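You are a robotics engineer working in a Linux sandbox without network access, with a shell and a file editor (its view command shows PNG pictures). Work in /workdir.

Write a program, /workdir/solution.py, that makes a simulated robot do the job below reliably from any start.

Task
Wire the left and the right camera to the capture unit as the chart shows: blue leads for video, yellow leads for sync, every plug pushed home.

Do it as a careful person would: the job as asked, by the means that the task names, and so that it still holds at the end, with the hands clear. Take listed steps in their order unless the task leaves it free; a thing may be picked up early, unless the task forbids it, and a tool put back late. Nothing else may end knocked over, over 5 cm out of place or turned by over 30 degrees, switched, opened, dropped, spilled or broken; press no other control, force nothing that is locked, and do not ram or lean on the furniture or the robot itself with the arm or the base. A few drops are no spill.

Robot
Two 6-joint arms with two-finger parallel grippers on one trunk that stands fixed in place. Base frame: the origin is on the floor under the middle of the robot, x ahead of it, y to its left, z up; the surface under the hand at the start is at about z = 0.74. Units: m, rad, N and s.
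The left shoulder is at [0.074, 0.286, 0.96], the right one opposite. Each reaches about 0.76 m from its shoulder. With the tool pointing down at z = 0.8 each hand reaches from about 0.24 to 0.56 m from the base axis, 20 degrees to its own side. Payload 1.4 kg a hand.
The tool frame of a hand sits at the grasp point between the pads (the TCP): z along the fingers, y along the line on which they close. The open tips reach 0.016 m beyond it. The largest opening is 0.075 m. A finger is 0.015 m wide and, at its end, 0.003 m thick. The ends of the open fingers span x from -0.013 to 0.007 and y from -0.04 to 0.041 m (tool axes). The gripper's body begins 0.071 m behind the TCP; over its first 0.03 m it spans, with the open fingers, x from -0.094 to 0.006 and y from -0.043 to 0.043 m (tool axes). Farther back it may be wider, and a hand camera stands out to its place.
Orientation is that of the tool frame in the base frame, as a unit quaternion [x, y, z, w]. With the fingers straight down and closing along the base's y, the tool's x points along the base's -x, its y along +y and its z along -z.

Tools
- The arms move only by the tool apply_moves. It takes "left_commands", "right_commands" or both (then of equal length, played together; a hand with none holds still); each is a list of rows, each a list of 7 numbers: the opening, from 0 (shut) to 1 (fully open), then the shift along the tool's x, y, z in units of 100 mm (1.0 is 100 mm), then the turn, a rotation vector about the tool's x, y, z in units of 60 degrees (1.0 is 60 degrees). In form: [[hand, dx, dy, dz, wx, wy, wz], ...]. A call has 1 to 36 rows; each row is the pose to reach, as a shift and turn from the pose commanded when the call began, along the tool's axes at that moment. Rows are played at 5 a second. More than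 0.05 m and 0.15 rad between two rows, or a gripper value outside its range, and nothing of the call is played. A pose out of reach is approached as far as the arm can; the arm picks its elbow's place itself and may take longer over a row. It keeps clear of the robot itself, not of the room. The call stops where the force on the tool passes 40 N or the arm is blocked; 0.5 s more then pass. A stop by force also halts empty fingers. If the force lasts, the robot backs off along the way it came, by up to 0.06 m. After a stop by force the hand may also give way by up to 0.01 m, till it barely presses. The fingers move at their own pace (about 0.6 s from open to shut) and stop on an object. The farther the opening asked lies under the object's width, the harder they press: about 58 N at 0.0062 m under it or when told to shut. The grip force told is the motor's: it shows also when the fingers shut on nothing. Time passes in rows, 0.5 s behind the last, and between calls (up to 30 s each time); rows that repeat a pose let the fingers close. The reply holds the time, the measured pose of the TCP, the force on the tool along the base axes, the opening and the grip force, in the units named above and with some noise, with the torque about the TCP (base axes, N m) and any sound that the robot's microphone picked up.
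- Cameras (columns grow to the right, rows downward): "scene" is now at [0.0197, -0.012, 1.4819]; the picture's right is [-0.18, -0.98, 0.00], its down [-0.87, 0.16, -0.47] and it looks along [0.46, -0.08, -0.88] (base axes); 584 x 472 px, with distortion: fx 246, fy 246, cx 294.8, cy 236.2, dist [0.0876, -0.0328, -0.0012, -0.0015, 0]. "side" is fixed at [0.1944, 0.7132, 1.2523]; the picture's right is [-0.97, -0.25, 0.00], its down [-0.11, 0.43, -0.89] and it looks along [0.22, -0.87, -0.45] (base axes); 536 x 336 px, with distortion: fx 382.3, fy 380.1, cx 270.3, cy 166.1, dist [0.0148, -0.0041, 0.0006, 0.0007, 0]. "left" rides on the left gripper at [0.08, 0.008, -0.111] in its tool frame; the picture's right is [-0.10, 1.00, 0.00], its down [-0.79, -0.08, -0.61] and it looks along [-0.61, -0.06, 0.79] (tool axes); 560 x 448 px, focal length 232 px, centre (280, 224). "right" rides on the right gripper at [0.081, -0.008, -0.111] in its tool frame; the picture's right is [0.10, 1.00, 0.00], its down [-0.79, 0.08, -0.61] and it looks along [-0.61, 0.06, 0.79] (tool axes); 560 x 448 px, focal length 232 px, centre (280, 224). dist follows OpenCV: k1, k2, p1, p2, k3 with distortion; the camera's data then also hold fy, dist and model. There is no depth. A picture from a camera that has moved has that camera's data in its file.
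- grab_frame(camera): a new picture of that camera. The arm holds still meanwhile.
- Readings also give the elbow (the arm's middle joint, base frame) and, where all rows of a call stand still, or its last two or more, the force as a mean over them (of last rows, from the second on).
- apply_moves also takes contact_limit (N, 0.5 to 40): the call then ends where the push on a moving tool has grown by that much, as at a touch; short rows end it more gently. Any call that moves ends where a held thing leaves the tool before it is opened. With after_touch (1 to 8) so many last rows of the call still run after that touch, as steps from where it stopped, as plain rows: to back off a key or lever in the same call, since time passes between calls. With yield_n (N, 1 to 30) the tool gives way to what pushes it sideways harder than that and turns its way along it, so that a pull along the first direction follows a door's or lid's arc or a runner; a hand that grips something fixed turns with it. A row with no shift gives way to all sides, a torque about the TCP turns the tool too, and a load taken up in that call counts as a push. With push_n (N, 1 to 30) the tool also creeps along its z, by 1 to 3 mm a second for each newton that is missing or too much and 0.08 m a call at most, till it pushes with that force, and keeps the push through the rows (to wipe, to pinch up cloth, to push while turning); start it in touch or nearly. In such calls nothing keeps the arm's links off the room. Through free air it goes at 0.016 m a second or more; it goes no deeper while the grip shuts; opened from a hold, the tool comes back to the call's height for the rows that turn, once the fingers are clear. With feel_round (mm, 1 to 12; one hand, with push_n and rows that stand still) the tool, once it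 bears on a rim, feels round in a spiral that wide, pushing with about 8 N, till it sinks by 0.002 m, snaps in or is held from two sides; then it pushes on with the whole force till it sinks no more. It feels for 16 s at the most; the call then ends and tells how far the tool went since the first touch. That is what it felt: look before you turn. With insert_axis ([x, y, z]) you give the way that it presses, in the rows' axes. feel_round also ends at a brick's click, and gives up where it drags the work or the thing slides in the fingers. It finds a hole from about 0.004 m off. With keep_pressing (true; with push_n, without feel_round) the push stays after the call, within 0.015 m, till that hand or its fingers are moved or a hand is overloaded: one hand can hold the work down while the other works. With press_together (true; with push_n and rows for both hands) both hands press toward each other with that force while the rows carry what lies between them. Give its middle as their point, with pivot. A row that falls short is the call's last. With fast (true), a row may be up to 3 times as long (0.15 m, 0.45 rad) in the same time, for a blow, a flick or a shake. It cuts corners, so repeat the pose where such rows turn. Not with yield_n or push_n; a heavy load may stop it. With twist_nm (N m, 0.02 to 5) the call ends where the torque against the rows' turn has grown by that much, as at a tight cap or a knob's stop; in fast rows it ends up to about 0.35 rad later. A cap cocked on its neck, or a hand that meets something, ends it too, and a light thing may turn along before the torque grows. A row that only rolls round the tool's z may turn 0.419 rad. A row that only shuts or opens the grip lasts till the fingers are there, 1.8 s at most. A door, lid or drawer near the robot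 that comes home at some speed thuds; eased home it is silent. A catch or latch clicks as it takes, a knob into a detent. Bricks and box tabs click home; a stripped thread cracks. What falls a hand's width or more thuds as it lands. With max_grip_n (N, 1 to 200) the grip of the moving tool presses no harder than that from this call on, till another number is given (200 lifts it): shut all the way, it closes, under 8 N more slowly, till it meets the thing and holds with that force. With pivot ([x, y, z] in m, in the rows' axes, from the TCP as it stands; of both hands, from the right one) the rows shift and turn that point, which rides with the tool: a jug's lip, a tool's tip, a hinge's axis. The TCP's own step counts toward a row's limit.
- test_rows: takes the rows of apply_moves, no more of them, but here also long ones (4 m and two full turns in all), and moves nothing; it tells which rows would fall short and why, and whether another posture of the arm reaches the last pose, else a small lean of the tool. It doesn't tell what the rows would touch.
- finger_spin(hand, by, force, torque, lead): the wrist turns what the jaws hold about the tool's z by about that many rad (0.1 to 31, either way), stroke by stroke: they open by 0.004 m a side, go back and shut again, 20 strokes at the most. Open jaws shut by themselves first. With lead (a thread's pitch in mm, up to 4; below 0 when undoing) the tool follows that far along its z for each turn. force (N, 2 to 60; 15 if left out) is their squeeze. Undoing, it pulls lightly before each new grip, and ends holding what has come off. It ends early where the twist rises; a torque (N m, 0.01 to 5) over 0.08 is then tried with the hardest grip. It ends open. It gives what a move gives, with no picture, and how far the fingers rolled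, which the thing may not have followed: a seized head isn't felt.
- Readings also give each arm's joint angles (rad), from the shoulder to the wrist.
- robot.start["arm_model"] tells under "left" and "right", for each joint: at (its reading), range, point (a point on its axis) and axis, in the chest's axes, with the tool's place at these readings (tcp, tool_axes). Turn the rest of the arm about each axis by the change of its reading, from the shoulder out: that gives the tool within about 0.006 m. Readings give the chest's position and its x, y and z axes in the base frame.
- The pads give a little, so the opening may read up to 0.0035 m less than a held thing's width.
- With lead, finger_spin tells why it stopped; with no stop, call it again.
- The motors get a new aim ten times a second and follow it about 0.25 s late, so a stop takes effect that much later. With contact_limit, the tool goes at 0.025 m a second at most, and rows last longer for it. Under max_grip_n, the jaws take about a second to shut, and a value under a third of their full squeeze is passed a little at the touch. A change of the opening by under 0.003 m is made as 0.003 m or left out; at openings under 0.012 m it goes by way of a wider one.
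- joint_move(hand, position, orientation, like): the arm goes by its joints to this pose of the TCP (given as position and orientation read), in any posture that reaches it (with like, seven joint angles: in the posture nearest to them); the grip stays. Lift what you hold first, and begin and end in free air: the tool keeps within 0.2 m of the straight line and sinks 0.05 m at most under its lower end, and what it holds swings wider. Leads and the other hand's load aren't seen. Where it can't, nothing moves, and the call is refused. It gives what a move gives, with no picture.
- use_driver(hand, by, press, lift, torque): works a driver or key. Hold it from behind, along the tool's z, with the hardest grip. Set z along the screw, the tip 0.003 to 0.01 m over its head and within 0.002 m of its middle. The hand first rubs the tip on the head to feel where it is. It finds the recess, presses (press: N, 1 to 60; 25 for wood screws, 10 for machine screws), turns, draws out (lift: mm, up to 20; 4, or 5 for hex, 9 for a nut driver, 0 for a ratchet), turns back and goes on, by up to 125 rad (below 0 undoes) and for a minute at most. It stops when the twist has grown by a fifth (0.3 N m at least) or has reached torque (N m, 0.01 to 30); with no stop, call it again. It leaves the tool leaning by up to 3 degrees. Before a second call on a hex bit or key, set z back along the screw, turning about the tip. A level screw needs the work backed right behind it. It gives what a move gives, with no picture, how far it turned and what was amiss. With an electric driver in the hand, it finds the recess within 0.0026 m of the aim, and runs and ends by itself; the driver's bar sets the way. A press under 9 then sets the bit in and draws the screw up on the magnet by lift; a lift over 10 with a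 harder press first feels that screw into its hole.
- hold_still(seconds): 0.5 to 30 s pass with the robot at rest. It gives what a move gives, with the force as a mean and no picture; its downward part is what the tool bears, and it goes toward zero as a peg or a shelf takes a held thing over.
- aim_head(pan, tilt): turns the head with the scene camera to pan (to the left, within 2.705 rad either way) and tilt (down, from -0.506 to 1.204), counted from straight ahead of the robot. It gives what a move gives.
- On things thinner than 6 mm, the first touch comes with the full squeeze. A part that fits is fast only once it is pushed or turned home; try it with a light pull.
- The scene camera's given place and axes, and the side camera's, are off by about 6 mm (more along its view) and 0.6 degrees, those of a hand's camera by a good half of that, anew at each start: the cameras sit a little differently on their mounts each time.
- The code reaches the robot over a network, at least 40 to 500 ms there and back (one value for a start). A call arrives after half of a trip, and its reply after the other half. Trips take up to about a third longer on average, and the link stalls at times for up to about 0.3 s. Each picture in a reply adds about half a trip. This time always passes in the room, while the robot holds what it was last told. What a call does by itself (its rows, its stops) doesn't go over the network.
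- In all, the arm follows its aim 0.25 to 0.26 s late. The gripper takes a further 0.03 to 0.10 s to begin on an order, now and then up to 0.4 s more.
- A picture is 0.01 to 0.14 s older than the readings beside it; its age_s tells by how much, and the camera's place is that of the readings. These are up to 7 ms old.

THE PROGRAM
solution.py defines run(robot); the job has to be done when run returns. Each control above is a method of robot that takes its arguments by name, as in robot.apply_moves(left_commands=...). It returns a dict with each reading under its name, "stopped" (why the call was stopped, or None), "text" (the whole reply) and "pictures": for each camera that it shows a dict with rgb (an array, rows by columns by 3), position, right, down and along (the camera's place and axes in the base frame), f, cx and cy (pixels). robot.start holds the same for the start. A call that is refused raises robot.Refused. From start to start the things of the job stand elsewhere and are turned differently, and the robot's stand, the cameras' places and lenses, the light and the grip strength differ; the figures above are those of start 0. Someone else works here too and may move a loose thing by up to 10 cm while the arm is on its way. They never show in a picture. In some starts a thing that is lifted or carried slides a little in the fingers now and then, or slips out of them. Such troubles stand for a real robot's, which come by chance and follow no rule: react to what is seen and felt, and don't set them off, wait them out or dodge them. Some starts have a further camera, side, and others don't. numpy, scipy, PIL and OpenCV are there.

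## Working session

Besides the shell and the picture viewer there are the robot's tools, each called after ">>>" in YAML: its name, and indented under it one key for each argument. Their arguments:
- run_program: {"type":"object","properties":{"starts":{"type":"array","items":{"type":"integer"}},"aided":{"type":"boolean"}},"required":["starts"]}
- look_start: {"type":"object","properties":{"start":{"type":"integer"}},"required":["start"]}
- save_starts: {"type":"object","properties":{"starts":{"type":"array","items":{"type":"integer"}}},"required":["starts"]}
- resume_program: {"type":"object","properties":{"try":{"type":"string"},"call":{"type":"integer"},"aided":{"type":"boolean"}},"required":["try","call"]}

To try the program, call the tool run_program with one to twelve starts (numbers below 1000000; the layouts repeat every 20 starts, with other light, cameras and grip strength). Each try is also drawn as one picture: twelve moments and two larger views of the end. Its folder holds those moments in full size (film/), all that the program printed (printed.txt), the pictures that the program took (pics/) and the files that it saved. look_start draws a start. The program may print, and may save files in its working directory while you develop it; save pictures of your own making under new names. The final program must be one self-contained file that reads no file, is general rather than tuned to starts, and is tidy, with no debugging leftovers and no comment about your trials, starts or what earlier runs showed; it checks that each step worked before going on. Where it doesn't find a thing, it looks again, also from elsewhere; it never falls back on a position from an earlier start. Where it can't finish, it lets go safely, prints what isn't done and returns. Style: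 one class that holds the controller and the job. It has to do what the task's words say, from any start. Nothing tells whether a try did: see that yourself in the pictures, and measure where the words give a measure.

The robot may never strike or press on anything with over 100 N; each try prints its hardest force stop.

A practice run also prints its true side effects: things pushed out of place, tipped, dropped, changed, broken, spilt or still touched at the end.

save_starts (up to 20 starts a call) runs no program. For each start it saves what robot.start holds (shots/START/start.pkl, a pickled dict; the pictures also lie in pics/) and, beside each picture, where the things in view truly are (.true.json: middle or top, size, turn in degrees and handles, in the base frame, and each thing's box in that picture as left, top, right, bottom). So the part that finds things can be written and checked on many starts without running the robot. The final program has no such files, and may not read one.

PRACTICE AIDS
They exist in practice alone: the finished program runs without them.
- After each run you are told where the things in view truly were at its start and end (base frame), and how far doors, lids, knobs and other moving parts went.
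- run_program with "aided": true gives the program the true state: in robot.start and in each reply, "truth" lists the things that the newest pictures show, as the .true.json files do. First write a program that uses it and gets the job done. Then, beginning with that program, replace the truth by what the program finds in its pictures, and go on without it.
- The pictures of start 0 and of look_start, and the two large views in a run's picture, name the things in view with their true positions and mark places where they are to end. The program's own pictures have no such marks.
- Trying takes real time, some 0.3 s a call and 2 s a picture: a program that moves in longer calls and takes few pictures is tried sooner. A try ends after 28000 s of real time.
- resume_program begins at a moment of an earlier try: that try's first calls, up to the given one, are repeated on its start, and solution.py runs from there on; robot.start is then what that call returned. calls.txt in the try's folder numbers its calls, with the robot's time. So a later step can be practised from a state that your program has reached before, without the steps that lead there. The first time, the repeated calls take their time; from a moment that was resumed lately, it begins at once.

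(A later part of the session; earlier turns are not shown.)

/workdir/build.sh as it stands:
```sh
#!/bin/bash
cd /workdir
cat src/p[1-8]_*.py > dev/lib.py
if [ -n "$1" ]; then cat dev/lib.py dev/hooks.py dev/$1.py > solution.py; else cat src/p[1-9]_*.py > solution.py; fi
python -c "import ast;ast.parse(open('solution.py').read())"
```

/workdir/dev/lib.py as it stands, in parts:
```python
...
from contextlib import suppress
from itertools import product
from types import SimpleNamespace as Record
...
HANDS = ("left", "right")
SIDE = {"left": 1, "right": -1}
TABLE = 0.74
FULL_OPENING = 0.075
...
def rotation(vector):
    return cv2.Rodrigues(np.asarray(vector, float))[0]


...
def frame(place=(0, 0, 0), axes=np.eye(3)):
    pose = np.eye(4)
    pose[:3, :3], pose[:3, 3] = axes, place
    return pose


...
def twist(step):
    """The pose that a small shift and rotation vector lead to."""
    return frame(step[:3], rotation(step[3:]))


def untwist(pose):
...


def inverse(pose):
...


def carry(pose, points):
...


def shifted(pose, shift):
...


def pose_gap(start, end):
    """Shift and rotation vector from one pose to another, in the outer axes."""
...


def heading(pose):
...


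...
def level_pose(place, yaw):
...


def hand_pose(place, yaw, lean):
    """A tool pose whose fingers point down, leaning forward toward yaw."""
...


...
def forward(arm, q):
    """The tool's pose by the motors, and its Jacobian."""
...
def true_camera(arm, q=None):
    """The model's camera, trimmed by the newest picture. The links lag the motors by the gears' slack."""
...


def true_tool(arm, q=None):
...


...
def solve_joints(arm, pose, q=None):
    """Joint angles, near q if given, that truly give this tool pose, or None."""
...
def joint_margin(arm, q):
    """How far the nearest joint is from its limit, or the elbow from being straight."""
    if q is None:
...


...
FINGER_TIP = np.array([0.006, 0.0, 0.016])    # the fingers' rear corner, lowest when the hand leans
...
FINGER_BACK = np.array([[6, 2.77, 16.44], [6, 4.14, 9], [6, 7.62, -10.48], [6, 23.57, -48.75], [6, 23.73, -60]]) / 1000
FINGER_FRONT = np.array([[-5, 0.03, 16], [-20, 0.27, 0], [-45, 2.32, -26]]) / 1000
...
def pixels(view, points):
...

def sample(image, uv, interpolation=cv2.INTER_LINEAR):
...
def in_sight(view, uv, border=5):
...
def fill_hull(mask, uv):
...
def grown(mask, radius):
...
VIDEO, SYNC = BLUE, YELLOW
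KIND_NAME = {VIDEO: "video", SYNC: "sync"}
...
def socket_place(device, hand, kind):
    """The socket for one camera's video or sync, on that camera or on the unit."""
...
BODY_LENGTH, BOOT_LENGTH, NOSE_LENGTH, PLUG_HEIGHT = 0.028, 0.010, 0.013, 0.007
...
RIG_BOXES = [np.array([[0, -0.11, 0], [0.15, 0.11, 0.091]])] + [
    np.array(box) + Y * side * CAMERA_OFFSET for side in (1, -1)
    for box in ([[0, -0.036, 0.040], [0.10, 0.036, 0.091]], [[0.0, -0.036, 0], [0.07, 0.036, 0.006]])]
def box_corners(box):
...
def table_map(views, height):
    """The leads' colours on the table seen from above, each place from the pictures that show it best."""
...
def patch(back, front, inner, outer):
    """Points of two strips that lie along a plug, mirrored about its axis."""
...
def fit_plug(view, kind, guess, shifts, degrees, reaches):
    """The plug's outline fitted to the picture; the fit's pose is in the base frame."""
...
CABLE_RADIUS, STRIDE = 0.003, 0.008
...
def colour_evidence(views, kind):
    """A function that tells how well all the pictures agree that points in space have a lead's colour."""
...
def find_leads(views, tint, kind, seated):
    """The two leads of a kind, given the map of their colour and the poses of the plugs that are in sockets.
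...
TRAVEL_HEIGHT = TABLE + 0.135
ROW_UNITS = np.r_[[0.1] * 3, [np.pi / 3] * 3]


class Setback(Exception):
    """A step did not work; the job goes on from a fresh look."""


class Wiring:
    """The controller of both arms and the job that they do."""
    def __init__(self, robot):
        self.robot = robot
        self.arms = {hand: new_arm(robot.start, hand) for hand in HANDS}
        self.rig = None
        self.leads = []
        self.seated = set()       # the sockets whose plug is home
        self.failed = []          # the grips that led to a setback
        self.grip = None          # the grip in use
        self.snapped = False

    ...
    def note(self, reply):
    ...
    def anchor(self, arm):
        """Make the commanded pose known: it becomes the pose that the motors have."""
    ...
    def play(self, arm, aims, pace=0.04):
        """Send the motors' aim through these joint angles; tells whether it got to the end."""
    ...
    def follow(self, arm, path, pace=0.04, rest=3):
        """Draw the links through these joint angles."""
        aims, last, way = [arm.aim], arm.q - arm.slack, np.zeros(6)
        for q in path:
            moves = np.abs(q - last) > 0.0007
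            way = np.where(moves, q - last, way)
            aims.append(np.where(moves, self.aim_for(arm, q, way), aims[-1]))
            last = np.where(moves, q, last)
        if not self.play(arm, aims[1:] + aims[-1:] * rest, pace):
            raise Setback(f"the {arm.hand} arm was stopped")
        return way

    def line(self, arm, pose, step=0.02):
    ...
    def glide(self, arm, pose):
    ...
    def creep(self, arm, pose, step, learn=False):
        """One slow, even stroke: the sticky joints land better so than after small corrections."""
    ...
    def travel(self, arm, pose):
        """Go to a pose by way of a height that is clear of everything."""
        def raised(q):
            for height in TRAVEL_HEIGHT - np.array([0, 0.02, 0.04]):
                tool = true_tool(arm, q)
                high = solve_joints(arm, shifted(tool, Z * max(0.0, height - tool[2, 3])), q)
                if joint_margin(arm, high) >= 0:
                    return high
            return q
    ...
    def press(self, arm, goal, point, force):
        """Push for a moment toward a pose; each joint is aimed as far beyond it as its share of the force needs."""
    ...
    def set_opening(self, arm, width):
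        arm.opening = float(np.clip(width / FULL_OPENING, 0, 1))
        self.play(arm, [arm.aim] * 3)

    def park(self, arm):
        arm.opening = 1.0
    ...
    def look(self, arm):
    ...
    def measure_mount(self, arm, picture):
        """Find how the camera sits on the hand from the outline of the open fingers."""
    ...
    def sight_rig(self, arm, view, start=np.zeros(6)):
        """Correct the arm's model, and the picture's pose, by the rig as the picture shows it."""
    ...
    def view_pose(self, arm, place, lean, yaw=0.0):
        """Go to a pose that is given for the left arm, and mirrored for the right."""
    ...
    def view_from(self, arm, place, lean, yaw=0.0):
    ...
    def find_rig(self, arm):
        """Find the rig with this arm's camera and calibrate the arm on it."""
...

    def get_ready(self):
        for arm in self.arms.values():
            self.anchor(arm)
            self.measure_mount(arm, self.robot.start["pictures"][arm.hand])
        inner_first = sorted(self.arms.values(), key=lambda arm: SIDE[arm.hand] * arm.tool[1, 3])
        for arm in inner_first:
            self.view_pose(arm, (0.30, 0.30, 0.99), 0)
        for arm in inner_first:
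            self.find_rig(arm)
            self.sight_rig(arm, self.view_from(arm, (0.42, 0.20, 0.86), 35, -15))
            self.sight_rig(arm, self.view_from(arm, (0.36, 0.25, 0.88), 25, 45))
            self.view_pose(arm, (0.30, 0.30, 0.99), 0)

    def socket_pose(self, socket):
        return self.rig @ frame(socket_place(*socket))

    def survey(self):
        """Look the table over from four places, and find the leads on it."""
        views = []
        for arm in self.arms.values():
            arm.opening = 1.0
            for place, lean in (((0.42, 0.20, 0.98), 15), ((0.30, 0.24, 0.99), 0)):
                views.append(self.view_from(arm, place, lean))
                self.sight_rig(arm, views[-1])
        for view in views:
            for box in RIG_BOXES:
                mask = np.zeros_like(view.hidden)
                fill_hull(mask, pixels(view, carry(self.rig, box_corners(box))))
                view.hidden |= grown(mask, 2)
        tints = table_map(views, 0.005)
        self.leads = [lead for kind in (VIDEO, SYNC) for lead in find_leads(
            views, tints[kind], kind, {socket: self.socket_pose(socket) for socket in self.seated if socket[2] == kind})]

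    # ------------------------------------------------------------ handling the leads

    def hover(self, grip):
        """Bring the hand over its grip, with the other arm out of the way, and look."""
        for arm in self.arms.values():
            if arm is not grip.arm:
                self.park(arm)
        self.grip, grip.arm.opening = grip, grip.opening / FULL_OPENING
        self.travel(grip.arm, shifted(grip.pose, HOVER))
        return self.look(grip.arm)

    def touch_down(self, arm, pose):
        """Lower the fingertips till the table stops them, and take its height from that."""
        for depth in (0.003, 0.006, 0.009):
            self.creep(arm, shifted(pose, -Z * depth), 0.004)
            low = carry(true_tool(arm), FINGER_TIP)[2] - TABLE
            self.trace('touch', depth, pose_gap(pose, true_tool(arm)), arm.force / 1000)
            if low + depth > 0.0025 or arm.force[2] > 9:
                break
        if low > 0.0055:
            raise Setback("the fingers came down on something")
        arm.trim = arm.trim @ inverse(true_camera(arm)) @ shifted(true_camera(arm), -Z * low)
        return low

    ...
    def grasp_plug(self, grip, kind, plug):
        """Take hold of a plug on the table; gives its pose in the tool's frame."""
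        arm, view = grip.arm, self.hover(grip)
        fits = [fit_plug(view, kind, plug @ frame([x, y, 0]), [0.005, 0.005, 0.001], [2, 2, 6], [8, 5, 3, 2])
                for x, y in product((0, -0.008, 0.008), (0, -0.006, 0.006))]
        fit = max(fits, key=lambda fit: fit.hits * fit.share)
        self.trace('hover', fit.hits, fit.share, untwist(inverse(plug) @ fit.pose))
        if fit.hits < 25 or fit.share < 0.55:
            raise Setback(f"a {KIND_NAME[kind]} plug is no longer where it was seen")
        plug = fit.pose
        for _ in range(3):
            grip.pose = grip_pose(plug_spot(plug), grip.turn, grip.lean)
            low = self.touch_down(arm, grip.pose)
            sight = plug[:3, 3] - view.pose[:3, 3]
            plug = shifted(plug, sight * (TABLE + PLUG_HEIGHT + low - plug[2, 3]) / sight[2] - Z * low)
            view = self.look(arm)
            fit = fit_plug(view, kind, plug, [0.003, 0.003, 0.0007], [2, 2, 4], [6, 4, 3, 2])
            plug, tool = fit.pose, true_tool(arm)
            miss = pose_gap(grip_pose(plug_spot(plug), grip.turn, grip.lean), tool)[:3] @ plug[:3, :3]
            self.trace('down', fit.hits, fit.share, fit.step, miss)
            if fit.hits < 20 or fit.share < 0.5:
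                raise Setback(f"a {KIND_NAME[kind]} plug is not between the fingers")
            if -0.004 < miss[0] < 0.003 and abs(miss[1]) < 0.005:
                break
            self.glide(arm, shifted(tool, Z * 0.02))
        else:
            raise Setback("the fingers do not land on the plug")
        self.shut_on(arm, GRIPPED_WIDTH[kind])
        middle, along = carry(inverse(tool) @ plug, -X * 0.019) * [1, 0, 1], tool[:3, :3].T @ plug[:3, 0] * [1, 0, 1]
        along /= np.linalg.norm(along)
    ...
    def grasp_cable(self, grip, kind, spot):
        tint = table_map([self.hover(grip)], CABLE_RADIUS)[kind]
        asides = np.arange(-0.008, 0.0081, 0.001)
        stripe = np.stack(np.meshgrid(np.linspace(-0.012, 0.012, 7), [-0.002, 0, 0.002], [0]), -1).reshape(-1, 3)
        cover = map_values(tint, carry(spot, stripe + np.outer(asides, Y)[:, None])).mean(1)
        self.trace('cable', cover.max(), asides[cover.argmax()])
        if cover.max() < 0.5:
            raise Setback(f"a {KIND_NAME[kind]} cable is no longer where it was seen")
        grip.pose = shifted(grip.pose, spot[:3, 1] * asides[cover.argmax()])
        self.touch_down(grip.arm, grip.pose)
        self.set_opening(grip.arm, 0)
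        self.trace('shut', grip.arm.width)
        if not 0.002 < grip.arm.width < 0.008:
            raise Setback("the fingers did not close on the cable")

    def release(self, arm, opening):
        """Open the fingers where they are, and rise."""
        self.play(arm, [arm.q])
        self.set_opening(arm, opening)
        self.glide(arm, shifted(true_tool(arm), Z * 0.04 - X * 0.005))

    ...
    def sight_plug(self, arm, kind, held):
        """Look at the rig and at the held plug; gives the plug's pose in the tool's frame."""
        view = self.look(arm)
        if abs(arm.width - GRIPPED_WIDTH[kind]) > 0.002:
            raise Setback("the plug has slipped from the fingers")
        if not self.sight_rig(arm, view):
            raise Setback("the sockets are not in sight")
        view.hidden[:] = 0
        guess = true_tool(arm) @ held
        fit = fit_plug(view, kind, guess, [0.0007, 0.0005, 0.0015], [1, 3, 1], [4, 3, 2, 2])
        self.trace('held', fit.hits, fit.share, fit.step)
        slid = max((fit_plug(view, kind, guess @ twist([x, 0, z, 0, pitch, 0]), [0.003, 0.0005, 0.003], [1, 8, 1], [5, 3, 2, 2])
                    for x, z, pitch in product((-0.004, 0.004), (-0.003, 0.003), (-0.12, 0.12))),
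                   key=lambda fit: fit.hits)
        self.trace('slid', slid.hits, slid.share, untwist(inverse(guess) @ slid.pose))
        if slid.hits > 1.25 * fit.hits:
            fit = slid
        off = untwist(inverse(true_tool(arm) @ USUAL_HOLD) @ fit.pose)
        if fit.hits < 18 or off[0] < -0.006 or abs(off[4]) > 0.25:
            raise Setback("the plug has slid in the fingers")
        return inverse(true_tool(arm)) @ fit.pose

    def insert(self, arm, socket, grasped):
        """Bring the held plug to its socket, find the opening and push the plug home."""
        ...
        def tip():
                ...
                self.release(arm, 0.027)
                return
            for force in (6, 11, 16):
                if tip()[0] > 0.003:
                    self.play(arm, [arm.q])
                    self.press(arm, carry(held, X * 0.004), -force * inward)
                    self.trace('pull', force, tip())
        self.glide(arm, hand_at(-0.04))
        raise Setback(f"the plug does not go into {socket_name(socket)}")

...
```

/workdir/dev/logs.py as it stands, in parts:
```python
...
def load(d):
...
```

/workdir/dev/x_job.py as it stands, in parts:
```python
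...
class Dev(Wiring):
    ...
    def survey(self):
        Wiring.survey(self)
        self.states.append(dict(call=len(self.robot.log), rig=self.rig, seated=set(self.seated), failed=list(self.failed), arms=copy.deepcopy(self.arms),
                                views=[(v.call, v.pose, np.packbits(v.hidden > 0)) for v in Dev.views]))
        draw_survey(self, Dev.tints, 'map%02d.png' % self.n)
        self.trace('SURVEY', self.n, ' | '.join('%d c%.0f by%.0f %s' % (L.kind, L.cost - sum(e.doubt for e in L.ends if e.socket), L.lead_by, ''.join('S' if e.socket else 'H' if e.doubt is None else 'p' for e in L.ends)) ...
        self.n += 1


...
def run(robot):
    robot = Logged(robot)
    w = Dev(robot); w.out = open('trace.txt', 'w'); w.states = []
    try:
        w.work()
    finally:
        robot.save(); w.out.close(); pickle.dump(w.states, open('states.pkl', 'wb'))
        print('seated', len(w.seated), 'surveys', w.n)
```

```bash
cd /workdir && mkdir -p dev/old/v1 && cp src/*.py dev/old/v1/ && cat > src/p5_grips.py <<'EOF'


# ---------------------------------------------------------------- grips
# A grip is taken on a spot: a level frame on the table under a plug or a cable, with x along the lead.
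# Its style is the hand's turn from the spot, its lean forward and its tilt sideways, in degrees.

LEAN = 35                 # at this lean the fingers' front edge stands about upright
PLUG_IN_STYLES = [(turn, LEAN, 0) for turn in (0, 10, -10, 20, -20)]
CARRY_STYLES = list(product((0, 180, 15, -15, 165, -165), (LEAN, 10), (0, 14, -14, 25, -25)))
HOVER = Z * 0.035
GRIPPED_WIDTH = {VIDEO: 0.0152, SYNC: 0.0124}
SOCKETS = [(device, hand, kind) for kind in (VIDEO, SYNC) for hand in HANDS for device in ("camera", "unit")]


def socket_name(socket):
    device, hand, kind = socket
    return f"the {hand} {KIND_NAME[kind]} socket of the {device}"


def partner(socket):
    """The socket that the chart joins to this one."""
    return ("unit" if socket[0] == "camera" else "camera", *socket[1:])


def plug_spot(plug):
    return level_pose([*carry(plug, -X * 0.015)[:2], TABLE], heading(plug))


def cable_spot(path, index):
    along = path[index - 1] - path[index + 1]
    return level_pose([*path[index, :2], TABLE], np.arctan2(along[1], along[0]))


def grip_pose(spot, style=(0, LEAN, 0), opening=0.0):
    """The hand astride a spot, with its lower fingertip on the table."""
    turn, lean, tilt = np.radians(style)
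    return (spot @ level_pose(Z * abs(np.sin(tilt)) * (opening / 2 + 0.003), turn) @ frame(0, rotation(X * tilt))
            @ hand_pose(-X * 0.006, 0, lean) @ frame(-FINGER_TIP))


USUAL_HOLD = inverse(grip_pose(plug_spot(np.eye(4)))) @ frame(Z * (TABLE + PLUG_HEIGHT))


def hand_points(opening):
    """Points on the outside of the fingers, the gripper's body and the camera, in the tool's frame."""
    fingers = [(x, side * (opening / 2 + np.interp(-z, -FINGER_BACK[:, 2], FINGER_BACK[:, 1])), z)
               for z in np.linspace(0.016, -0.062, 14) for side in (1, -1)
               for x in np.linspace(np.interp(-z, -FINGER_FRONT[:, 2], FINGER_FRONT[:, 0]), 0.006, 4)]
    body = [(x, y, -0.071) for x in np.linspace(-0.094, 0.006, 7) for y in np.linspace(-0.043, 0.043, 7)]
    return np.vstack([fingers, body, box_corners([[0.06, -0.028, -0.13], [0.10, 0.028, -0.095]])])


def trunk_room(arm, q):
    """How far the hand is from the place where the robot stops it short of its own body."""
    outmost = np.vstack([box_corners([[-0.094, -0.043, -0.071], [0.006, 0.043, -0.071]]),
                         [[0.006, 0.018, 0.016], [0.006, -0.018, 0.016], arm.mount[:3, 3]]])
    return carry(forward(arm, q)[0], outmost)[:, 0].min() - 0.195


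def lead_points(lead):
    """Rows of x, y and radius of discs that cover a lead as seen from above."""
    cable = np.vstack([lead.path, (lead.path[1:] + lead.path[:-1]) / 2])
    plugs = np.vstack([carry(end.pose, np.outer([-0.022, -0.014, -0.006, 0.005], X)) for end in lead.ends])
    return np.vstack([np.c_[cable[:, :2], np.full(len(cable), CABLE_RADIUS)],
                      np.c_[plugs[:, :2], np.full(len(plugs), 0.009)]])


def side_room(spot, clutter, back=0.014, front=0.010):
    """How far to either side of a spot the table is free of discs, from so far behind it to so far before it."""
    along, aside = ((clutter[:, :2] - spot[:2, 3]) @ spot[:2, :2]).T
    beyond = np.maximum(np.maximum(along - front, -back - along) - clutter[:, 2], 0)
    return np.min(np.abs(aside) - clutter[:, 2] + 5 * beyond, initial=1.0)


def path_from(lead, end):
    return lead.path if end is lead.ends[0] else lead.path[::-1]
EOF
python - <<'EOF'
import re
p='/workdir/src/p6_motion.py'; s=open(p).read()
def rep(a,b):
    global s
    assert s.count(a)==1,(s.count(a),a); s=s.replace(a,b)
rep('''ROW_UNITS = np.r_[[0.1] * 3, [np.pi / 3] * 3]
''','''ROW_UNITS = np.r_[[0.1] * 3, [np.pi / 3] * 3]
# Where a plug is aimed, across and up from the socket's middle, try after try.
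SEARCH = np.array([(0, 0.5), (0, 0.5), (0, 0.5), (0, 2.3), (0, -1.3), (0, 0.5), (1.8, 0.5), (-1.8, 0.5)]) / 1000
# The pushes that drive a plug home: their force, and the height of its line above the socket.
PUSHES = [(20, -0.006), (24, -0.006), (29, -0.006), (29, -0.012), (35, -0.006), (35, 0.0)]
SURVEY_SHIFTS = np.array([(0, 0, 0), (0, 0.08, 0), (0.02, -0.05, 0.02)])
ROUNDS = 24
''')
rep('''        self.seated = set()       # the sockets whose plug is home
        self.failed = []          # the grips that led to a setback
        self.grip = None          # the grip in use
''','''        self.depths = {}          # for each socket with a plug in it, how far that is from home
        self.tried = []           # the grips taken since a plug last went home
        self.grip = None          # the grip in use
''')
rep('''        """Draw the links through these joint angles."""''','''        """Draw the links through these joint angles; tells the way that each was last drawn."""''')
rep('''        if not self.play(arm, aims[1:] + aims[-1:] * rest, pace):
            raise Setback(f"the {arm.hand} arm was stopped")
        return way
''','''        if self.play(arm, aims[1:] + aims[-1:] * rest, pace):
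            return way
        if np.abs(arm.q - path[-1]).max() > 0.06:
            raise Setback(f"the {arm.hand} arm was stopped")
        return np.zeros(6)
''')
rep('''                tool = true_tool(arm, q)
                high''','''                tool = shifted(true_tool(arm, q), X * max(0.0, -trunk_room(arm, q)))
                high''')
rep('''        self.play(arm, [arm.aim] * 3)

    def park''','''        if not self.play(arm, [arm.aim] * 3):
            self.play(arm, [arm.aim] * 3)

    def inner_first(self):
        return sorted(self.arms.values(), key=lambda arm: SIDE[arm.hand] * true_tool(arm)[1, 3])

    def park''')
i=s.index('    def get_ready')
s=s[:i]+'''    def get_ready(self):
        """Calibrate both arms."""
        for arm in self.arms.values():
            self.anchor(arm)
        for arm in self.inner_first():
            self.view_pose(arm, (0.30, 0.30, 0.99), 0)
        for arm in self.arms.values():
            self.find_rig(arm)
            self.sight_rig(arm, self.view_from(arm, (0.42, 0.20, 0.86), 35, -15))
            self.sight_rig(arm, self.view_from(arm, (0.36, 0.25, 0.88), 25, 45))
            self.view_pose(arm, (0.30, 0.30, 0.99), 0)

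    def socket_pose(self, socket):
        return self.rig @ frame(socket_place(*socket))

    def plug_depth(self, views, socket):
        """How far the plug in a socket is from home, or None if there is none."""
        kind, mouth = socket[2], self.socket_pose(socket)
        if colour_evidence(views, kind)(carry(mouth, patch(-0.025, -0.013, 0, 0.004))).mean() < 0.6:
            return None
        fits = [fit_plug(view, kind, mouth @ frame(-X * out), [0.002, 0.0005, 0.0005], [1, 1, 1], [3, 2, 2])
                for view in views for out in (0, 0.005, 0.010)]
        return -(inverse(mouth) @ max(fits, key=lambda fit: fit.hits).pose)[0, 3]

    def survey(self, shift):
        """Look the table over from four places, and find the leads and what is in the sockets."""
        views = []
        for arm in self.inner_first():
            arm.opening = 1.0
            for place, lean in (((0.42, 0.20, 0.98), 15), ((0.30, 0.24, 0.99), 0)):
                views.append(self.view_from(arm, place + shift, lean))
                self.sight_rig(arm, views[-1])
        self.depths = {socket: depth for socket in SOCKETS if (depth := self.plug_depth(views, socket)) is not None}
        for view in views:
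            for box in RIG_BOXES:
                mask = np.zeros_like(view.hidden)
                fill_hull(mask, pixels(view, carry(self.rig, box_corners(box))))
                view.hidden |= grown(mask, 2)
        tints = table_map(views, 0.005)
        self.leads = [lead for kind in (VIDEO, SYNC) for lead in find_leads(
            views, tints[kind], kind, {socket: self.socket_pose(socket) for socket in self.depths if socket[2] == kind})]
'''
open(p,'w').write(s)
EOF
cat > src/p7_handling.py <<'EOF'

    # ------------------------------------------------------------ taking and leaving the leads

    def hover(self, grip):
        """Bring the hand over its grip, with the other arm out of the way, and look."""
        for arm in self.arms.values():
            if arm is not grip.arm:
                self.park(arm)
        self.grip, grip.arm.opening = grip, grip.opening / FULL_OPENING
        self.travel(grip.arm, shifted(grip.pose, HOVER + Z * 0.01))
        self.creep(grip.arm, shifted(grip.pose, Z * 0.022), 0.004, learn=True)
        return self.look(grip.arm)

    def touch_down(self, arm, pose):
        """Lower the fingertips till something stops them; tells how far above the pose that was."""
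        for depth in (0.003, 0.006, 0.009):
            self.creep(arm, shifted(pose, -Z * depth), 0.003)
            low = (carry(true_tool(arm), FINGER_TIP) - carry(pose, FINGER_TIP))[2]
            self.trace('touch', depth, pose_gap(pose, true_tool(arm)), arm.force / 1000)
            if low + depth > 0.0025 or arm.force[2] > 9:
                break
        if arm.force[2] > 12:
            self.play(arm, [(arm.q + arm.aim) / 2])
        arm.trim = arm.trim @ inverse(true_camera(arm)) @ shifted(true_camera(arm), -Z * min(low, 0.004))
        return low

    def land_on_plug(self, grip):
        """Set the open fingers down astride a plug on the table; gives the plug's pose."""
        arm, kind, view = grip.arm, grip.lead.kind, self.hover(grip)
        fits = [fit_plug(view, kind, grip.end.pose @ frame([x, y, 0]), [0.005, 0.005, 0.001], [2, 2, 6], [8, 5, 3, 2])
                for x, y in product((0, -0.008, 0.008), (0, -0.006, 0.006))]
        fit = max(fits, key=lambda fit: fit.hits * fit.share)
        self.trace('hover', fit.hits, fit.share, untwist(inverse(grip.end.pose) @ fit.pose))
        if fit.hits < 25 or fit.share < 0.5:
            raise Setback(f"a {KIND_NAME[kind]} plug is no longer where it was seen")
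        plug, bias = fit.pose, np.zeros(3)
        for _ in range(3):
            grip.pose = grip_pose(plug_spot(plug), grip.style, grip.opening)
            low = self.touch_down(arm, shifted(grip.pose, bias))
            # The table's true height tells where along the line of sight the plug lies.
            sight, rise = plug[:3, 3] - view.pose[:3, 3], min(low, 0.004)
            plug = shifted(plug, sight * (TABLE + PLUG_HEIGHT + rise - plug[2, 3]) / sight[2] - Z * rise)
            view = self.look(arm)
            fit = fit_plug(view, kind, plug, [0.003, 0.003, 0.0007], [2, 2, 4], [6, 4, 3, 2])
            plug = fit.pose
            miss = pose_gap(grip_pose(plug_spot(plug), grip.style, grip.opening), true_tool(arm))[:3] * [1, 1, 0]
            along, aside, _ = miss @ plug[:3, :3]
            self.trace('down', fit.hits, fit.share, fit.step, np.array([along, aside, low]))
            if fit.hits < 15 or fit.share < 0.4:
                raise Setback(f"a {KIND_NAME[kind]} plug is not between the fingers")
            if abs(aside) < 0.0055 and (-0.005 < along < 0.0035 and low < 0.0055 if grip.direct
                                        else abs(along) < 0.007 and low < 0.009):
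                return plug
            bias -= 0.5 * miss
            self.glide(arm, shifted(grip.pose, HOVER))
        raise Setback("the fingers do not land beside the plug")

    def grasp_plug(self, grip):
        """Take hold of a plug on the table; gives its pose in the tool's frame."""
        arm, plug = grip.arm, self.land_on_plug(grip)
        plug = inverse(true_tool(arm)) @ plug
        for _ in range(3):
            self.set_opening(arm, 0)
            self.trace('shut', arm.width)
            spare = arm.width - GRIPPED_WIDTH[grip.lead.kind]
            if (-0.0012 if grip.direct else -0.004) < spare < 0.0012:
                along = plug[:3, 0] * [1, 0, 1] / np.linalg.norm(plug[[0, 2], 0])
                return frame(carry(plug, -X * 0.019) * [1, 0, 1] + 0.019 * along,
                             np.column_stack([along, Y, np.cross(along, Y)]))
            self.set_opening(arm, grip.opening)
            if spare > 0 and not grip.direct:       # another cable is caught too: grip above it
                self.creep(arm, shifted(true_tool(arm), Z * 0.005), 0.002)
        raise Setback("the fingers did not close on the plug as they should")

    def grasp_cable(self, grip):
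        kind, view = grip.lead.kind, self.hover(grip)
        asides = np.arange(-0.008, 0.0081, 0.001)
        stripe = patch(-0.012, 0.012, 0, 0.002) + Z * CABLE_RADIUS
        uv = pixels(view, carry(grip.spot, stripe + np.outer(asides, Y)[:, None]))
        seen = in_sight(view, uv)
        cover = (sample(view.colours[kind], uv) * seen).sum(1) / np.maximum(seen.sum(1), 15)
        self.trace('cable', cover.max(), asides[cover.argmax()])
        if cover.max() < 0.5:
            raise Setback(f"a {KIND_NAME[kind]} cable is no longer where it was seen")
        grip.pose = shifted(grip.pose, grip.spot[:3, 1] * asides[cover > 0.9 * cover.max()].mean())
        if self.touch_down(grip.arm, grip.pose) > 0.007:
            raise Setback("the fingers came down on something")
        self.set_opening(grip.arm, 0)
        self.trace('shut', grip.arm.width)
        if not 0.0015 < grip.arm.width < 0.0065:
            raise Setback("the fingers did not close on the cable")

    def release(self, arm, opening):
        """Open the fingers where they are, and rise."""
        self.play(arm, [arm.q])
        self.set_opening(arm, opening)
        self.glide(arm, shifted(true_tool(arm), Z * 0.04))

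    def shift(self, grip, goal):
        """Carry a plug or a cable low over the table to this pose of the hand, and leave it there."""
        arm = grip.arm
        self.grasp_cable(grip) if grip.index else self.grasp_plug(grip)
        goal = shifted(goal, Z * np.clip(pose_gap(grip.pose, true_tool(arm))[2], 0, 0.008))
        self.glide(arm, shifted(grip.pose, Z * 0.022))
        self.glide(arm, shifted(goal, Z * 0.022))
        self.creep(arm, shifted(goal, Z * 0.001), 0.006)
        self.release(arm, grip.opening)

    def let_go(self):
        """After a setback: lay what is held back on the table, and bring the hand up."""
        grip, self.grip = self.grip, None
        if grip is None:
            return
        arm = grip.arm
        with suppress(Setback):
            if arm.opening == 0 and arm.width > 0.0015 and true_tool(arm)[2, 3] > grip.pose[2, 3] + 0.012:
                self.travel(arm, shifted(grip.pose, HOVER))
                self.creep(arm, shifted(grip.pose, Z * 0.003), 0.006)
        with suppress(Setback):
            self.release(arm, grip.opening)

    # ------------------------------------------------------------ plugging in

    def hand_at(self, socket, depth, aside=(0, 0)):
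        """The hand's pose that has the held plug's tip so deep in a socket."""
        return self.socket_pose(socket) @ frame([depth - NOSE_LENGTH, *aside]) @ inverse(self.grip.held)

    def tip_depth(self, socket):
        return carry(inverse(self.socket_pose(socket)) @ true_tool(self.grip.arm) @ self.grip.held, X * NOSE_LENGTH)[0]

    def push(self, socket, depth, force, height=0.0):
        mouth = self.socket_pose(socket)
        self.press(self.grip.arm, self.hand_at(socket, depth), mouth[:3, 3] + Z * height, force * mouth[:3, 0])
        self.trace('push', force, untwist(inverse(mouth) @ true_tool(self.grip.arm) @ self.grip.held @ frame(X * NOSE_LENGTH)), self.snapped)

    def sight_plug(self, socket, doubt=0.0002, touching=False):
        """Look at the rig and at how the plug sits in the fingers; doubt is how unsure that is along the plug."""
        arm, kind = self.grip.arm, socket[2]
        view = self.look(arm)
        if abs(arm.width - GRIPPED_WIDTH[kind]) > 0.002:
            raise Setback("the plug has slipped from the fingers")
        if not self.sight_rig(arm, view):
            raise Setback("the sockets are not in sight")
        view.hidden[:] = 0
        guess = true_tool(arm) @ self.grip.held
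        if touching:        # the tip is at the face: that tells where along the line of sight the plug is
            sight = guess[:3, 3] - view.pose[:3, 3]
            self.trace('face', np.array([self.tip_depth(socket)]))
            guess = shifted(guess, -sight * self.tip_depth(socket) / (sight @ self.rig[:3, 0]))
        fits = [fit_plug(view, kind, guess @ twist([0, 0, up, 0, pitch, 0]), [doubt, 0.0005, 0.0015], [1, 4, 1], [5, 3, 2, 2])
                for up, pitch in product((0, -0.004, 0.004), (0, -0.15, 0.15))]
        fit = max(fits, key=lambda fit: fit.hits * (1.25 if fit is fits[0] else 1))
        self.grip.held = inverse(true_tool(arm)) @ fit.pose
        slid = untwist(inverse(USUAL_HOLD) @ self.grip.held)
        room = self.hand_room(self.hand_at(socket, NOSE_LENGTH), arm.width)
        self.trace('held', [f is fit for f in fits].index(True), fit.hits, fit.share, fit.step, slid, np.array([room]))
        if fit.hits < 18 or slid[0] > 0.014 or abs(slid[4]) > 0.3 or room < 0.001:
            raise Setback("the plug has slid in the fingers")

    def feel_face(self, socket):
        """Touch the face above the socket with the plug's tip."""
        self.sight_plug(socket, 0.001)
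        for depth in (0.008, 0.016):
            self.creep(self.grip.arm, self.hand_at(socket, depth, (0, 0.013)), 0.004)
            self.trace('feel', depth, np.array([self.tip_depth(socket)]), self.grip.arm.force / 1000)
            if self.tip_depth(socket) < depth - 0.004:
                return self.sight_plug(socket, touching=True)

    def enter(self, socket, aside):
        """One stroke at a socket; tells whether the tip has gone in."""
        arm = self.grip.arm
        self.glide(arm, self.hand_at(socket, -0.03, aside))
        self.creep(arm, self.hand_at(socket, -0.012, aside), 0.004, learn=True)
        self.sight_plug(socket)
        self.snapped = False
        self.creep(arm, self.hand_at(socket, 0.004, aside), 0.002)
        self.trace('stroke', aside, untwist(inverse(self.socket_pose(socket)) @ true_tool(arm) @ self.grip.held @ frame(X * NOSE_LENGTH)))
        self.push(socket, 0.008, 8, -0.003)
        return self.tip_depth(socket) > 0.0022

    def pull_out(self, socket):
        for force in (8, 14, 20, 26):
            self.push(socket, 0.003, -force, 0.006)
            if self.tip_depth(socket) < 0.002:
                return
        self.release(self.grip.arm, self.grip.opening)
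        raise Setback(f"a plug sticks in {socket_name(socket)}")

    def plug_in(self, grip, socket):
        """Take a plug from the table, find its socket's opening and push the plug till it snaps home."""
        arm = grip.arm
        grip.held = self.grasp_plug(grip)
        self.travel(arm, self.hand_at(socket, -0.04, (0, 0.013)))
        try:
            for attempt, aside in enumerate(SEARCH):
                if attempt in (0, 2, 5):
                    if attempt:
                        self.glide(arm, self.hand_at(socket, -0.03, (0, 0.013)))
                    self.feel_face(socket)
                if self.enter(socket, aside):
                    for force, height in PUSHES:
                        self.push(socket, NOSE_LENGTH, force, height)
                        if self.snapped:
                            self.tried = []
                            return self.release(arm, 0.027)
                    self.pull_out(socket)
            raise Setback(f"the plug does not go into {socket_name(socket)}")
        except Setback:
            if arm.opening == 0:
                self.glide(arm, shifted(true_tool(arm), -0.03 * self.rig[:3, 0]))
            raise

    def unplug(self, socket):
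        """Draw a plug out of its socket and lay it on the table before it."""
        arm, mouth = self.arms_for(socket)[0], self.socket_pose(socket)
        pose = mouth @ frame(-X * self.depths[socket]) @ inverse(USUAL_HOLD)
        grip = Record(arm=arm, pose=pose, opening=0.027, held=USUAL_HOLD)
        self.sight_rig(arm, self.hover(grip))
        self.creep(arm, pose, 0.003)
        self.set_opening(arm, 0)
        if abs(arm.width - GRIPPED_WIDTH[socket[2]]) > 0.002:
            raise Setback(f"the fingers did not close on the plug in {socket_name(socket)}")
        self.pull_out(socket)
        self.glide(arm, self.hand_at(socket, -0.04))
        grip.pose = grip_pose(plug_spot(mouth @ frame(-X * 0.07)))
        self.glide(arm, shifted(grip.pose, HOVER))
        self.creep(arm, shifted(grip.pose, Z * 0.002), 0.006)
        self.release(arm, grip.opening)
EOF
cat > src/p8_plan.py <<'EOF'

    # ------------------------------------------------------------ choosing what to do

    def reaches(self, arm, pose, spare=0.0):
        q = solve_joints(arm, pose)
        return joint_margin(arm, q) > 0.05 + 10 * spare and trunk_room(arm, q) > spare

    def arms_for(self, socket):
        """The arms that can bring a plug to this socket, the one on its side first."""
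        mouth = self.socket_pose(socket)
        return [arm for arm in sorted(self.arms.values(), key=lambda arm: -SIDE[arm.hand] * mouth[1, 3]) if all(
            self.reaches(arm, mouth @ frame(X * depth) @ inverse(USUAL_HOLD), 0.005) for depth in (-0.06, 0.005))]

    def hand_room(self, pose, opening):
        """How far the hand is from the rig and from the plugs in it, at this pose and above it."""
        points = carry(inverse(self.rig) @ pose, hand_points(opening))[:, None]
        boxes = np.array(RIG_BOXES + [socket_place(*socket) + [[-0.045, -0.008, 0], [0, 0.008, 0.007]]
                                      for socket in self.depths])
        outside = np.maximum(np.maximum(boxes[:, 0] - Z - points, points - boxes[:, 1]), 0)
        return np.linalg.norm(outside, axis=2).min()

    def fits(self, arm, pose, opening, spare=0.0):
        """Whether the hand can come down to this pose."""
        return (self.hand_room(pose, opening) > 0.006 + spare
                and all(self.reaches(arm, shifted(pose, up), spare) for up in (0, HOVER + Z * 0.01)))

    def clutter(self, lead):
        return np.vstack([np.zeros((0, 3))] + [lead_points(other) for other in self.leads if other is not lead])

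    def wishes(self, lead):
        """The loose plugs of a lead, each with a cost and a socket that it may go to."""
        loose = sorted((end for end in lead.ends if not end.socket), key=lambda end: end.pose[1, 3])
        for end in lead.ends:
            if end.socket:
                return [(-0.7, other, partner(end.socket)) for other in loose if partner(end.socket) not in self.depths]
        # The leads nearest to the rig go first, since the loops of the wired ones cover that place.
        middle, wishes = carry(inverse(self.rig), lead.path).mean(0), []
        for hand in HANDS:
            if all(socket[1:] != (hand, lead.kind) for socket in self.depths):
                inner, outer = loose[::SIDE[hand]]
                cost = -8 * middle[0] - 2 * SIDE[hand] * middle[1]
                wishes += [(cost, outer, ("camera", hand, lead.kind)), (cost + 0.6, inner, ("unit", hand, lead.kind))]
        return wishes

    def grips(self, lead, end, socket):
        """All grips that bring a plug nearer to its socket, each with a cost; they may yet be out of reach.

        A direct grip plugs it in. The others, on the plug or so many strides along its cable, move it on the table.
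        """
        path, clutter, plugging = path_from(lead, end), self.clutter(lead), self.arms_for(socket)
        unsure = sum(other[2] == lead.kind for other in self.depths) in (1, 2) and np.interp(lead.lead_by, [0, 10], [1.5, 0])
        sorts = [(False, index, CARRY_STYLES, 1.0 + 0.01 * index + 0.3 * (index > 7) + 40 * (path[index, 2] - TABLE))
                 for index in range(3, len(path) - 12, 2)]
        if end.doubt is not None:
            sorts += [(True, 0, PLUG_IN_STYLES, unsure), (False, 0, CARRY_STYLES, 0.7)]
        for direct, index, styles, cost in sorts:
            spot = cable_spot(path, index) if index else plug_spot(end.pose)
            width = 2 * CABLE_RADIUS if index else GRIPPED_WIDTH[lead.kind]
            gap = side_room(spot, clutter) - width / 2
            if gap < 0.0075 and (direct or index):
                continue
            cost += np.interp(gap, [-0.003, 0, 0.007, 0.011, 0.015], [0.9, 0.45, 0.3, 0.1, 0])
            alike = [other for other in self.tried if (other.direct, other.index > 0) == (direct, index > 0)]
            near = [other for other in alike if np.linalg.norm(other.spot[:3, 3] - spot[:3, 3]) < 0.015]
            cost += 0.15 * sum(other.socket == socket for other in alike) + 0.2 * len(near)
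            for style, arm in product(styles, plugging if direct else self.arms.values()):
                turn, lean, tilt = style
                slant = abs(np.sin(np.radians(turn)))
                opening = width + 0.014 * slant + 2 * np.clip(gap - 0.007 - 0.007 * slant, 0.004, 0.005 if tilt else 0.008)
                yield Record(
                    lead=lead, end=end, socket=socket, direct=direct, index=index, spot=spot, arm=arm, style=style,
                    opening=opening, cost=cost + 0.5 * slant + 0.05 * (abs(turn) > 90) + 0.05 * (lean != LEAN)
                    + (0.03 if index else 0.012) * abs(tilt) + 0.6 * max(0, -SIDE[arm.hand] * spot[1, 3])
                    + 0.15 * sum((other.style, other.arm.hand) == (style, arm.hand) for other in near))

    def slack_left(self, lead, end, index, place):
        """How much cable is left over if this point of it is brought to a place."""
        path = path_from(lead, end)
        if not any(other.socket for other in lead.ends):
            return 1.0
        return (len(path) - 6 - index) * STRIDE - np.linalg.norm(place[:2] - path[-6, :2])

    def better_spots(self, lead, end, socket):
        """Free spots nearby at which a plug would be easy to take for its socket, the best first."""
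        spot, clutter, arms = plug_spot(end.pose), self.clutter(lead), self.arms_for(socket)
        trunk, steps, ranked = path_from(lead, end)[22], np.arange(-0.2, 0.21, 0.02), []
        for x, y, turn in product(steps, steps, np.radians(np.arange(-75, 76, 15))):
            goal = spot @ level_pose((x, y, 0), turn)
            chord, effort = goal[:2, 3] - trunk[:2], np.linalg.norm([x, y, 0.08 * turn]) + max(-x, 0)
            if (effort > 0.03 and chord @ goal[:2, 0] > 0.75 * np.linalg.norm(chord) and abs(goal[1, 3]) < 0.45
                    and 0.26 < goal[0, 3] < self.rig[0, 3] - 0.06 and self.slack_left(lead, end, 0, goal[:3, 3]) > 0.02):
                room = side_room(goal, clutter, 0.03, 0.025)
                if room > 0.018:
                    ranked.append((effort - 5 * min(room, 0.04), goal))
        goals = (goal for _, goal in sorted(ranked, key=lambda pair: pair[0])[:600]
                 if any(self.fits(arm, grip_pose(goal), 0.03, 0.008) for arm in arms))
        return list(islice(goals, 60))

    def pulls(self, grip):
        """Shifts of a grip on the cable that would draw its plug into the open, the best first."""
        path, clutter, ranked = path_from(grip.lead, grip.end), self.clutter(grip.lead), []
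        for count, angle in product((7, 10, 13, 16), np.radians([0, 30, -30, 60, -60, 85, -85])):
            way = -(grip.spot @ level_pose(0, angle))[:3, 0] * STRIDE
            track = np.vstack([path[:grip.index], path[grip.index] + np.outer(np.arange(count + 2), way)])
            plug, place = cable_spot(track, count) @ frame(X * (BODY_LENGTH - 0.015)), track[grip.index + count]
            room = min(side_room(plug, clutter) - 0.015, self.hand_room(grip_pose(plug), 0.03), 0.02)
            if room > 0 and place[0] > 0.25 and self.slack_left(grip.lead, grip.end, grip.index, place) > 0.02:
                ranked.append((0.0005 * count - room - 0.1 * min(self.rig[0, 3] - place[0], 0.12), count * way))
        return [shift for _, shift in sorted(ranked, key=lambda pair: pair[0])]

    def faults(self):
        """The sockets whose plug is not home, or whose lead runs to a wrong socket."""
        faults = [socket for socket, depth in self.depths.items() if depth > 0.0022]
        for lead in self.leads:
            first, second = sorted((end.socket or () for end in lead.ends))
            if first and second != partner(first) and lead.lead_by > 15:
                faults.append(second)
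        return faults

    def advance(self):
        """Do the most promising thing: put a fault right, put a plug in, or move one to where that can be done."""
        for socket in self.faults():
            if self.arms_for(socket):
                self.trace('UNPLUG', socket)
                return self.unplug(socket)
        spots, options = {}, [(cost + grip.cost, grip) for lead in self.leads for cost, end, socket in self.wishes(lead)
                              for grip in self.grips(lead, end, socket)]
        for cost, grip in sorted(options, key=lambda option: option[0]):
            grip.pose = grip_pose(grip.spot, grip.style, grip.opening)
            if not self.fits(grip.arm, grip.pose, grip.opening):
                continue
            if grip.direct:
                self.tried.append(grip)
                self.trace('PLUG IN', round(cost, 2), grip.socket, grip.arm.hand, grip.style, grip.opening, grip.end.pose[:3, 3], np.degrees(heading(grip.end.pose)).round())
                return self.plug_in(grip, grip.socket)
            if grip.index > 7:
                goals = [shifted(grip.pose, shift) for shift in self.pulls(grip)]
            else:
                wish = (id(grip.end), grip.socket)
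                if wish not in spots:
                    spots[wish] = self.better_spots(grip.lead, grip.end, grip.socket)
                goals = [spot @ inverse(plug_spot(grip.end.pose)) @ grip.pose for spot in spots[wish]]
            for goal in goals:
                if self.fits(grip.arm, goal, grip.opening, 0.003):
                    self.tried.append(grip)
                    self.trace('SHIFT', round(cost, 2), grip.socket, grip.arm.hand, grip.index, grip.style, grip.opening, grip.end.pose[:3, 3], np.degrees(heading(grip.end.pose)).round(), pose_gap(grip.pose, goal))
                    return self.shift(grip, goal)
        raise Setback("no plug can be taken as the leads lie")

    def trace(self, *a):
        pass

    def work(self):
        for arm in self.arms.values():
            self.note(self.robot.start)
            self.measure_mount(arm, self.robot.start["pictures"][arm.hand])
        ready, setbacks = False, 0
        for _ in range(ROUNDS):
            try:
                if not ready:
                    self.get_ready()
                    ready = True
                self.survey(SURVEY_SHIFTS[setbacks % len(SURVEY_SHIFTS)])
                if len(self.depths) == len(SOCKETS) and not self.faults():
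                    break
                self.advance()
                self.grip, setbacks = None, 0
            except Setback as setback:
                print("Setback:", setback)
                self.trace('SETBACK', setback)
                setbacks += self.grip is None
                self.let_go()
        for arm in self.inner_first():
            with suppress(Setback):
                self.park(arm)
        for socket in SOCKETS:
            if socket not in self.depths or socket in self.faults():
                print("Not done:", socket_name(socket), "is not wired as the chart shows")
EOF
sed -i 's/^from itertools import product/from itertools import islice, product/' src/p1_geometry.py
sed -i '/^PLUG_WIDTH/d' src/p3_leads.py
python - <<'EOF'
p='/workdir/dev/x_job.py'; s=open(p).read()
s=s.replace('''    def survey(self):
        Wiring.survey(self)''','''    def survey(self, shift):
        Wiring.survey(self, shift)''')
s=s.replace("seated=set(self.seated), failed=list(self.failed),","seated=set(self.depths), depths=dict(self.depths), leads=self.leads, tried=[Record(**{**vars(g), 'arm': Record(hand=g.arm.hand), 'lead': None}) for g in self.tried],")
s=s.replace("for L in self.leads))\n        self.n","for L in self.leads), np.array(list(self.depths.values())))\n        self.n")
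s=s.replace("len(w.seated)","len(w.depths)")
open(p,'w').write(s)
EOF
./build.sh x_job
cat > dev/t10.py <<'EOF'
import sys,time,pickle; sys.path.insert(0,'/workdir/dev')
from lib import *
np.set_printoptions(precision=3,suppress=True,linewidth=200)
class Done(BaseException): pass
class W(Wiring):
    def __init__(s): s.depths={}; s.tried=[]
    def trace(s,*a):
        print('   ',*[(x*1000).round(0) if isinstance(x,np.ndarray) else round(x,3) if isinstance(x,float) else x for x in a],end=' '); raise Done()
LY=pickle.load(open('/workdir/dev/layouts.pkl','rb'))
if __name__=='__main__':
  for s in range(20):
    rig,arms,leads=LY[s]
    w=W(); w.rig=rig; w.arms=arms
    print(s,rig[:2,3],[''.join(a.hand[0] for a in w.arms_for(k)) for k in SOCKETS], w.hand_room(w.socket_pose(SOCKETS[1])@inverse(USUAL_HOLD),0.015).round(4))
    w.leads=leads; ow=w.wishes
    for L in sorted(leads,key=lambda L:-L.path[:,0].mean()):
        w.wishes=lambda lead: ow(lead) if lead is L else []
        t=time.time(); w.tried=[]
        try: w.advance()
        except Done: pass
        except Setback as e: print('    NONE',end=' ')
        print('  %.1f s'%(time.time()-t))
EOF
time python dev/t10.py
```

```text
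0 [ 0.477 -0.117] ['l', 'rl', 'r', 'rl', 'lr', 'r', 'r', 'r'] 0.0072
    PLUG IN 0.68 ('camera', 'right', 1) right (0, 35, 0) 0.028 [ 384. -388.  747.] -90.0   0.1 s
    PLUG IN 0.71 ('camera', 'left', 1) right (0, 35, 0) 0.028 [367. 232. 747.] 96.0   0.1 s
    PLUG IN 1.2 ('camera', 'left', 0) left (-10, 35, 0) 0.034 [332. 230. 747.] 90.0   0.1 s
    SHIFT 2.56 ('camera', 'left', 0) left 0 (0, 10, 0) 0.031 [265. 220. 747.] 84.0 [   3.   40.    0.    0.   -0. -262.]   1.0 s
1 [0.467 0.045] ['l', 'lr', 'r', 'lr', 'l', 'lr', 'r', 'rl'] 0.0072
    PLUG IN 0.2 ('camera', 'left', 0) left (0, 35, 0) 0.031 [408. 374. 747.] 90.0   0.2 s
    PLUG IN 0.77 ('camera', 'right', 1) right (10, 35, 0) 0.031 [ 351. -266.  747.] -96.0   0.2 s
    PLUG IN 1.45 ('camera', 'left', 1) left (0, 35, 0) 0.028 [266. 346. 747.] 90.0   0.1 s
    PLUG IN 2.52 ('unit', 'left', 0) left (0, 35, 0) 0.031 [ 239. -162.  747.] -84.0   0.2 s
2 [0.463 0.095] ['l', 'l', 'rl', 'lr', 'l', 'lr', 'r', 'lr'] 0.0072
    SHIFT 1.11 ('camera', 'right', 1) right 0 (165, 35, 0) 0.032 [ 499. -218.  747.] -60.0 [-107.  -60.    0.   -0.    0. -262.]   0.8 s
    PLUG IN 0.23 ('camera', 'left', 1) left (0, 35, 0) 0.028 [375. 482. 747.] 102.0   0.1 s
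    PLUG IN 1.06 ('camera', 'left', 0) left (0, 35, 0) 0.031 [304. 398. 747.] 90.0   0.1 s
    PLUG IN 2.68 ('unit', 'right', 0) right (0, 35, 0) 0.031 [204. 288. 747.] 90.0   0.2 s
3 [ 0.489 -0.107] ['l', 'rl', 'r', 'rl', 'lr', 'r', 'r', 'r'] 0.0072
    PLUG IN 0.58 ('camera', 'left', 1) left (-10, 35, 0) 0.031 [377. 264. 747.] 96.0   0.1 s
    PLUG IN 0.6 ('camera', 'left', 0) left (0, 35, 0) 0.031 [427. 236. 747.] 84.0   0.2 s
    PLUG IN 1.71 ('camera', 'left', 1) right (0, 35, 0) 0.028 [315.  98. 747.] 96.0   0.2 s
    SHIFT 2.96 ('camera', 'left', 0) left 0 (180, 35, -14) 0.025 [226. 160. 747.] 90.0 [  65.   17.    0.    0.    0. -524.]   1.2 s
4 [ 0.49  -0.013] ['l', 'lr', 'r', 'lr', 'l', 'rl', 'r', 'rl'] 0.0072
    PLUG IN 0.95 ('camera', 'left', 1) left (0, 35, 0) 0.028 [407. 264. 747.] 84.0   0.1 s
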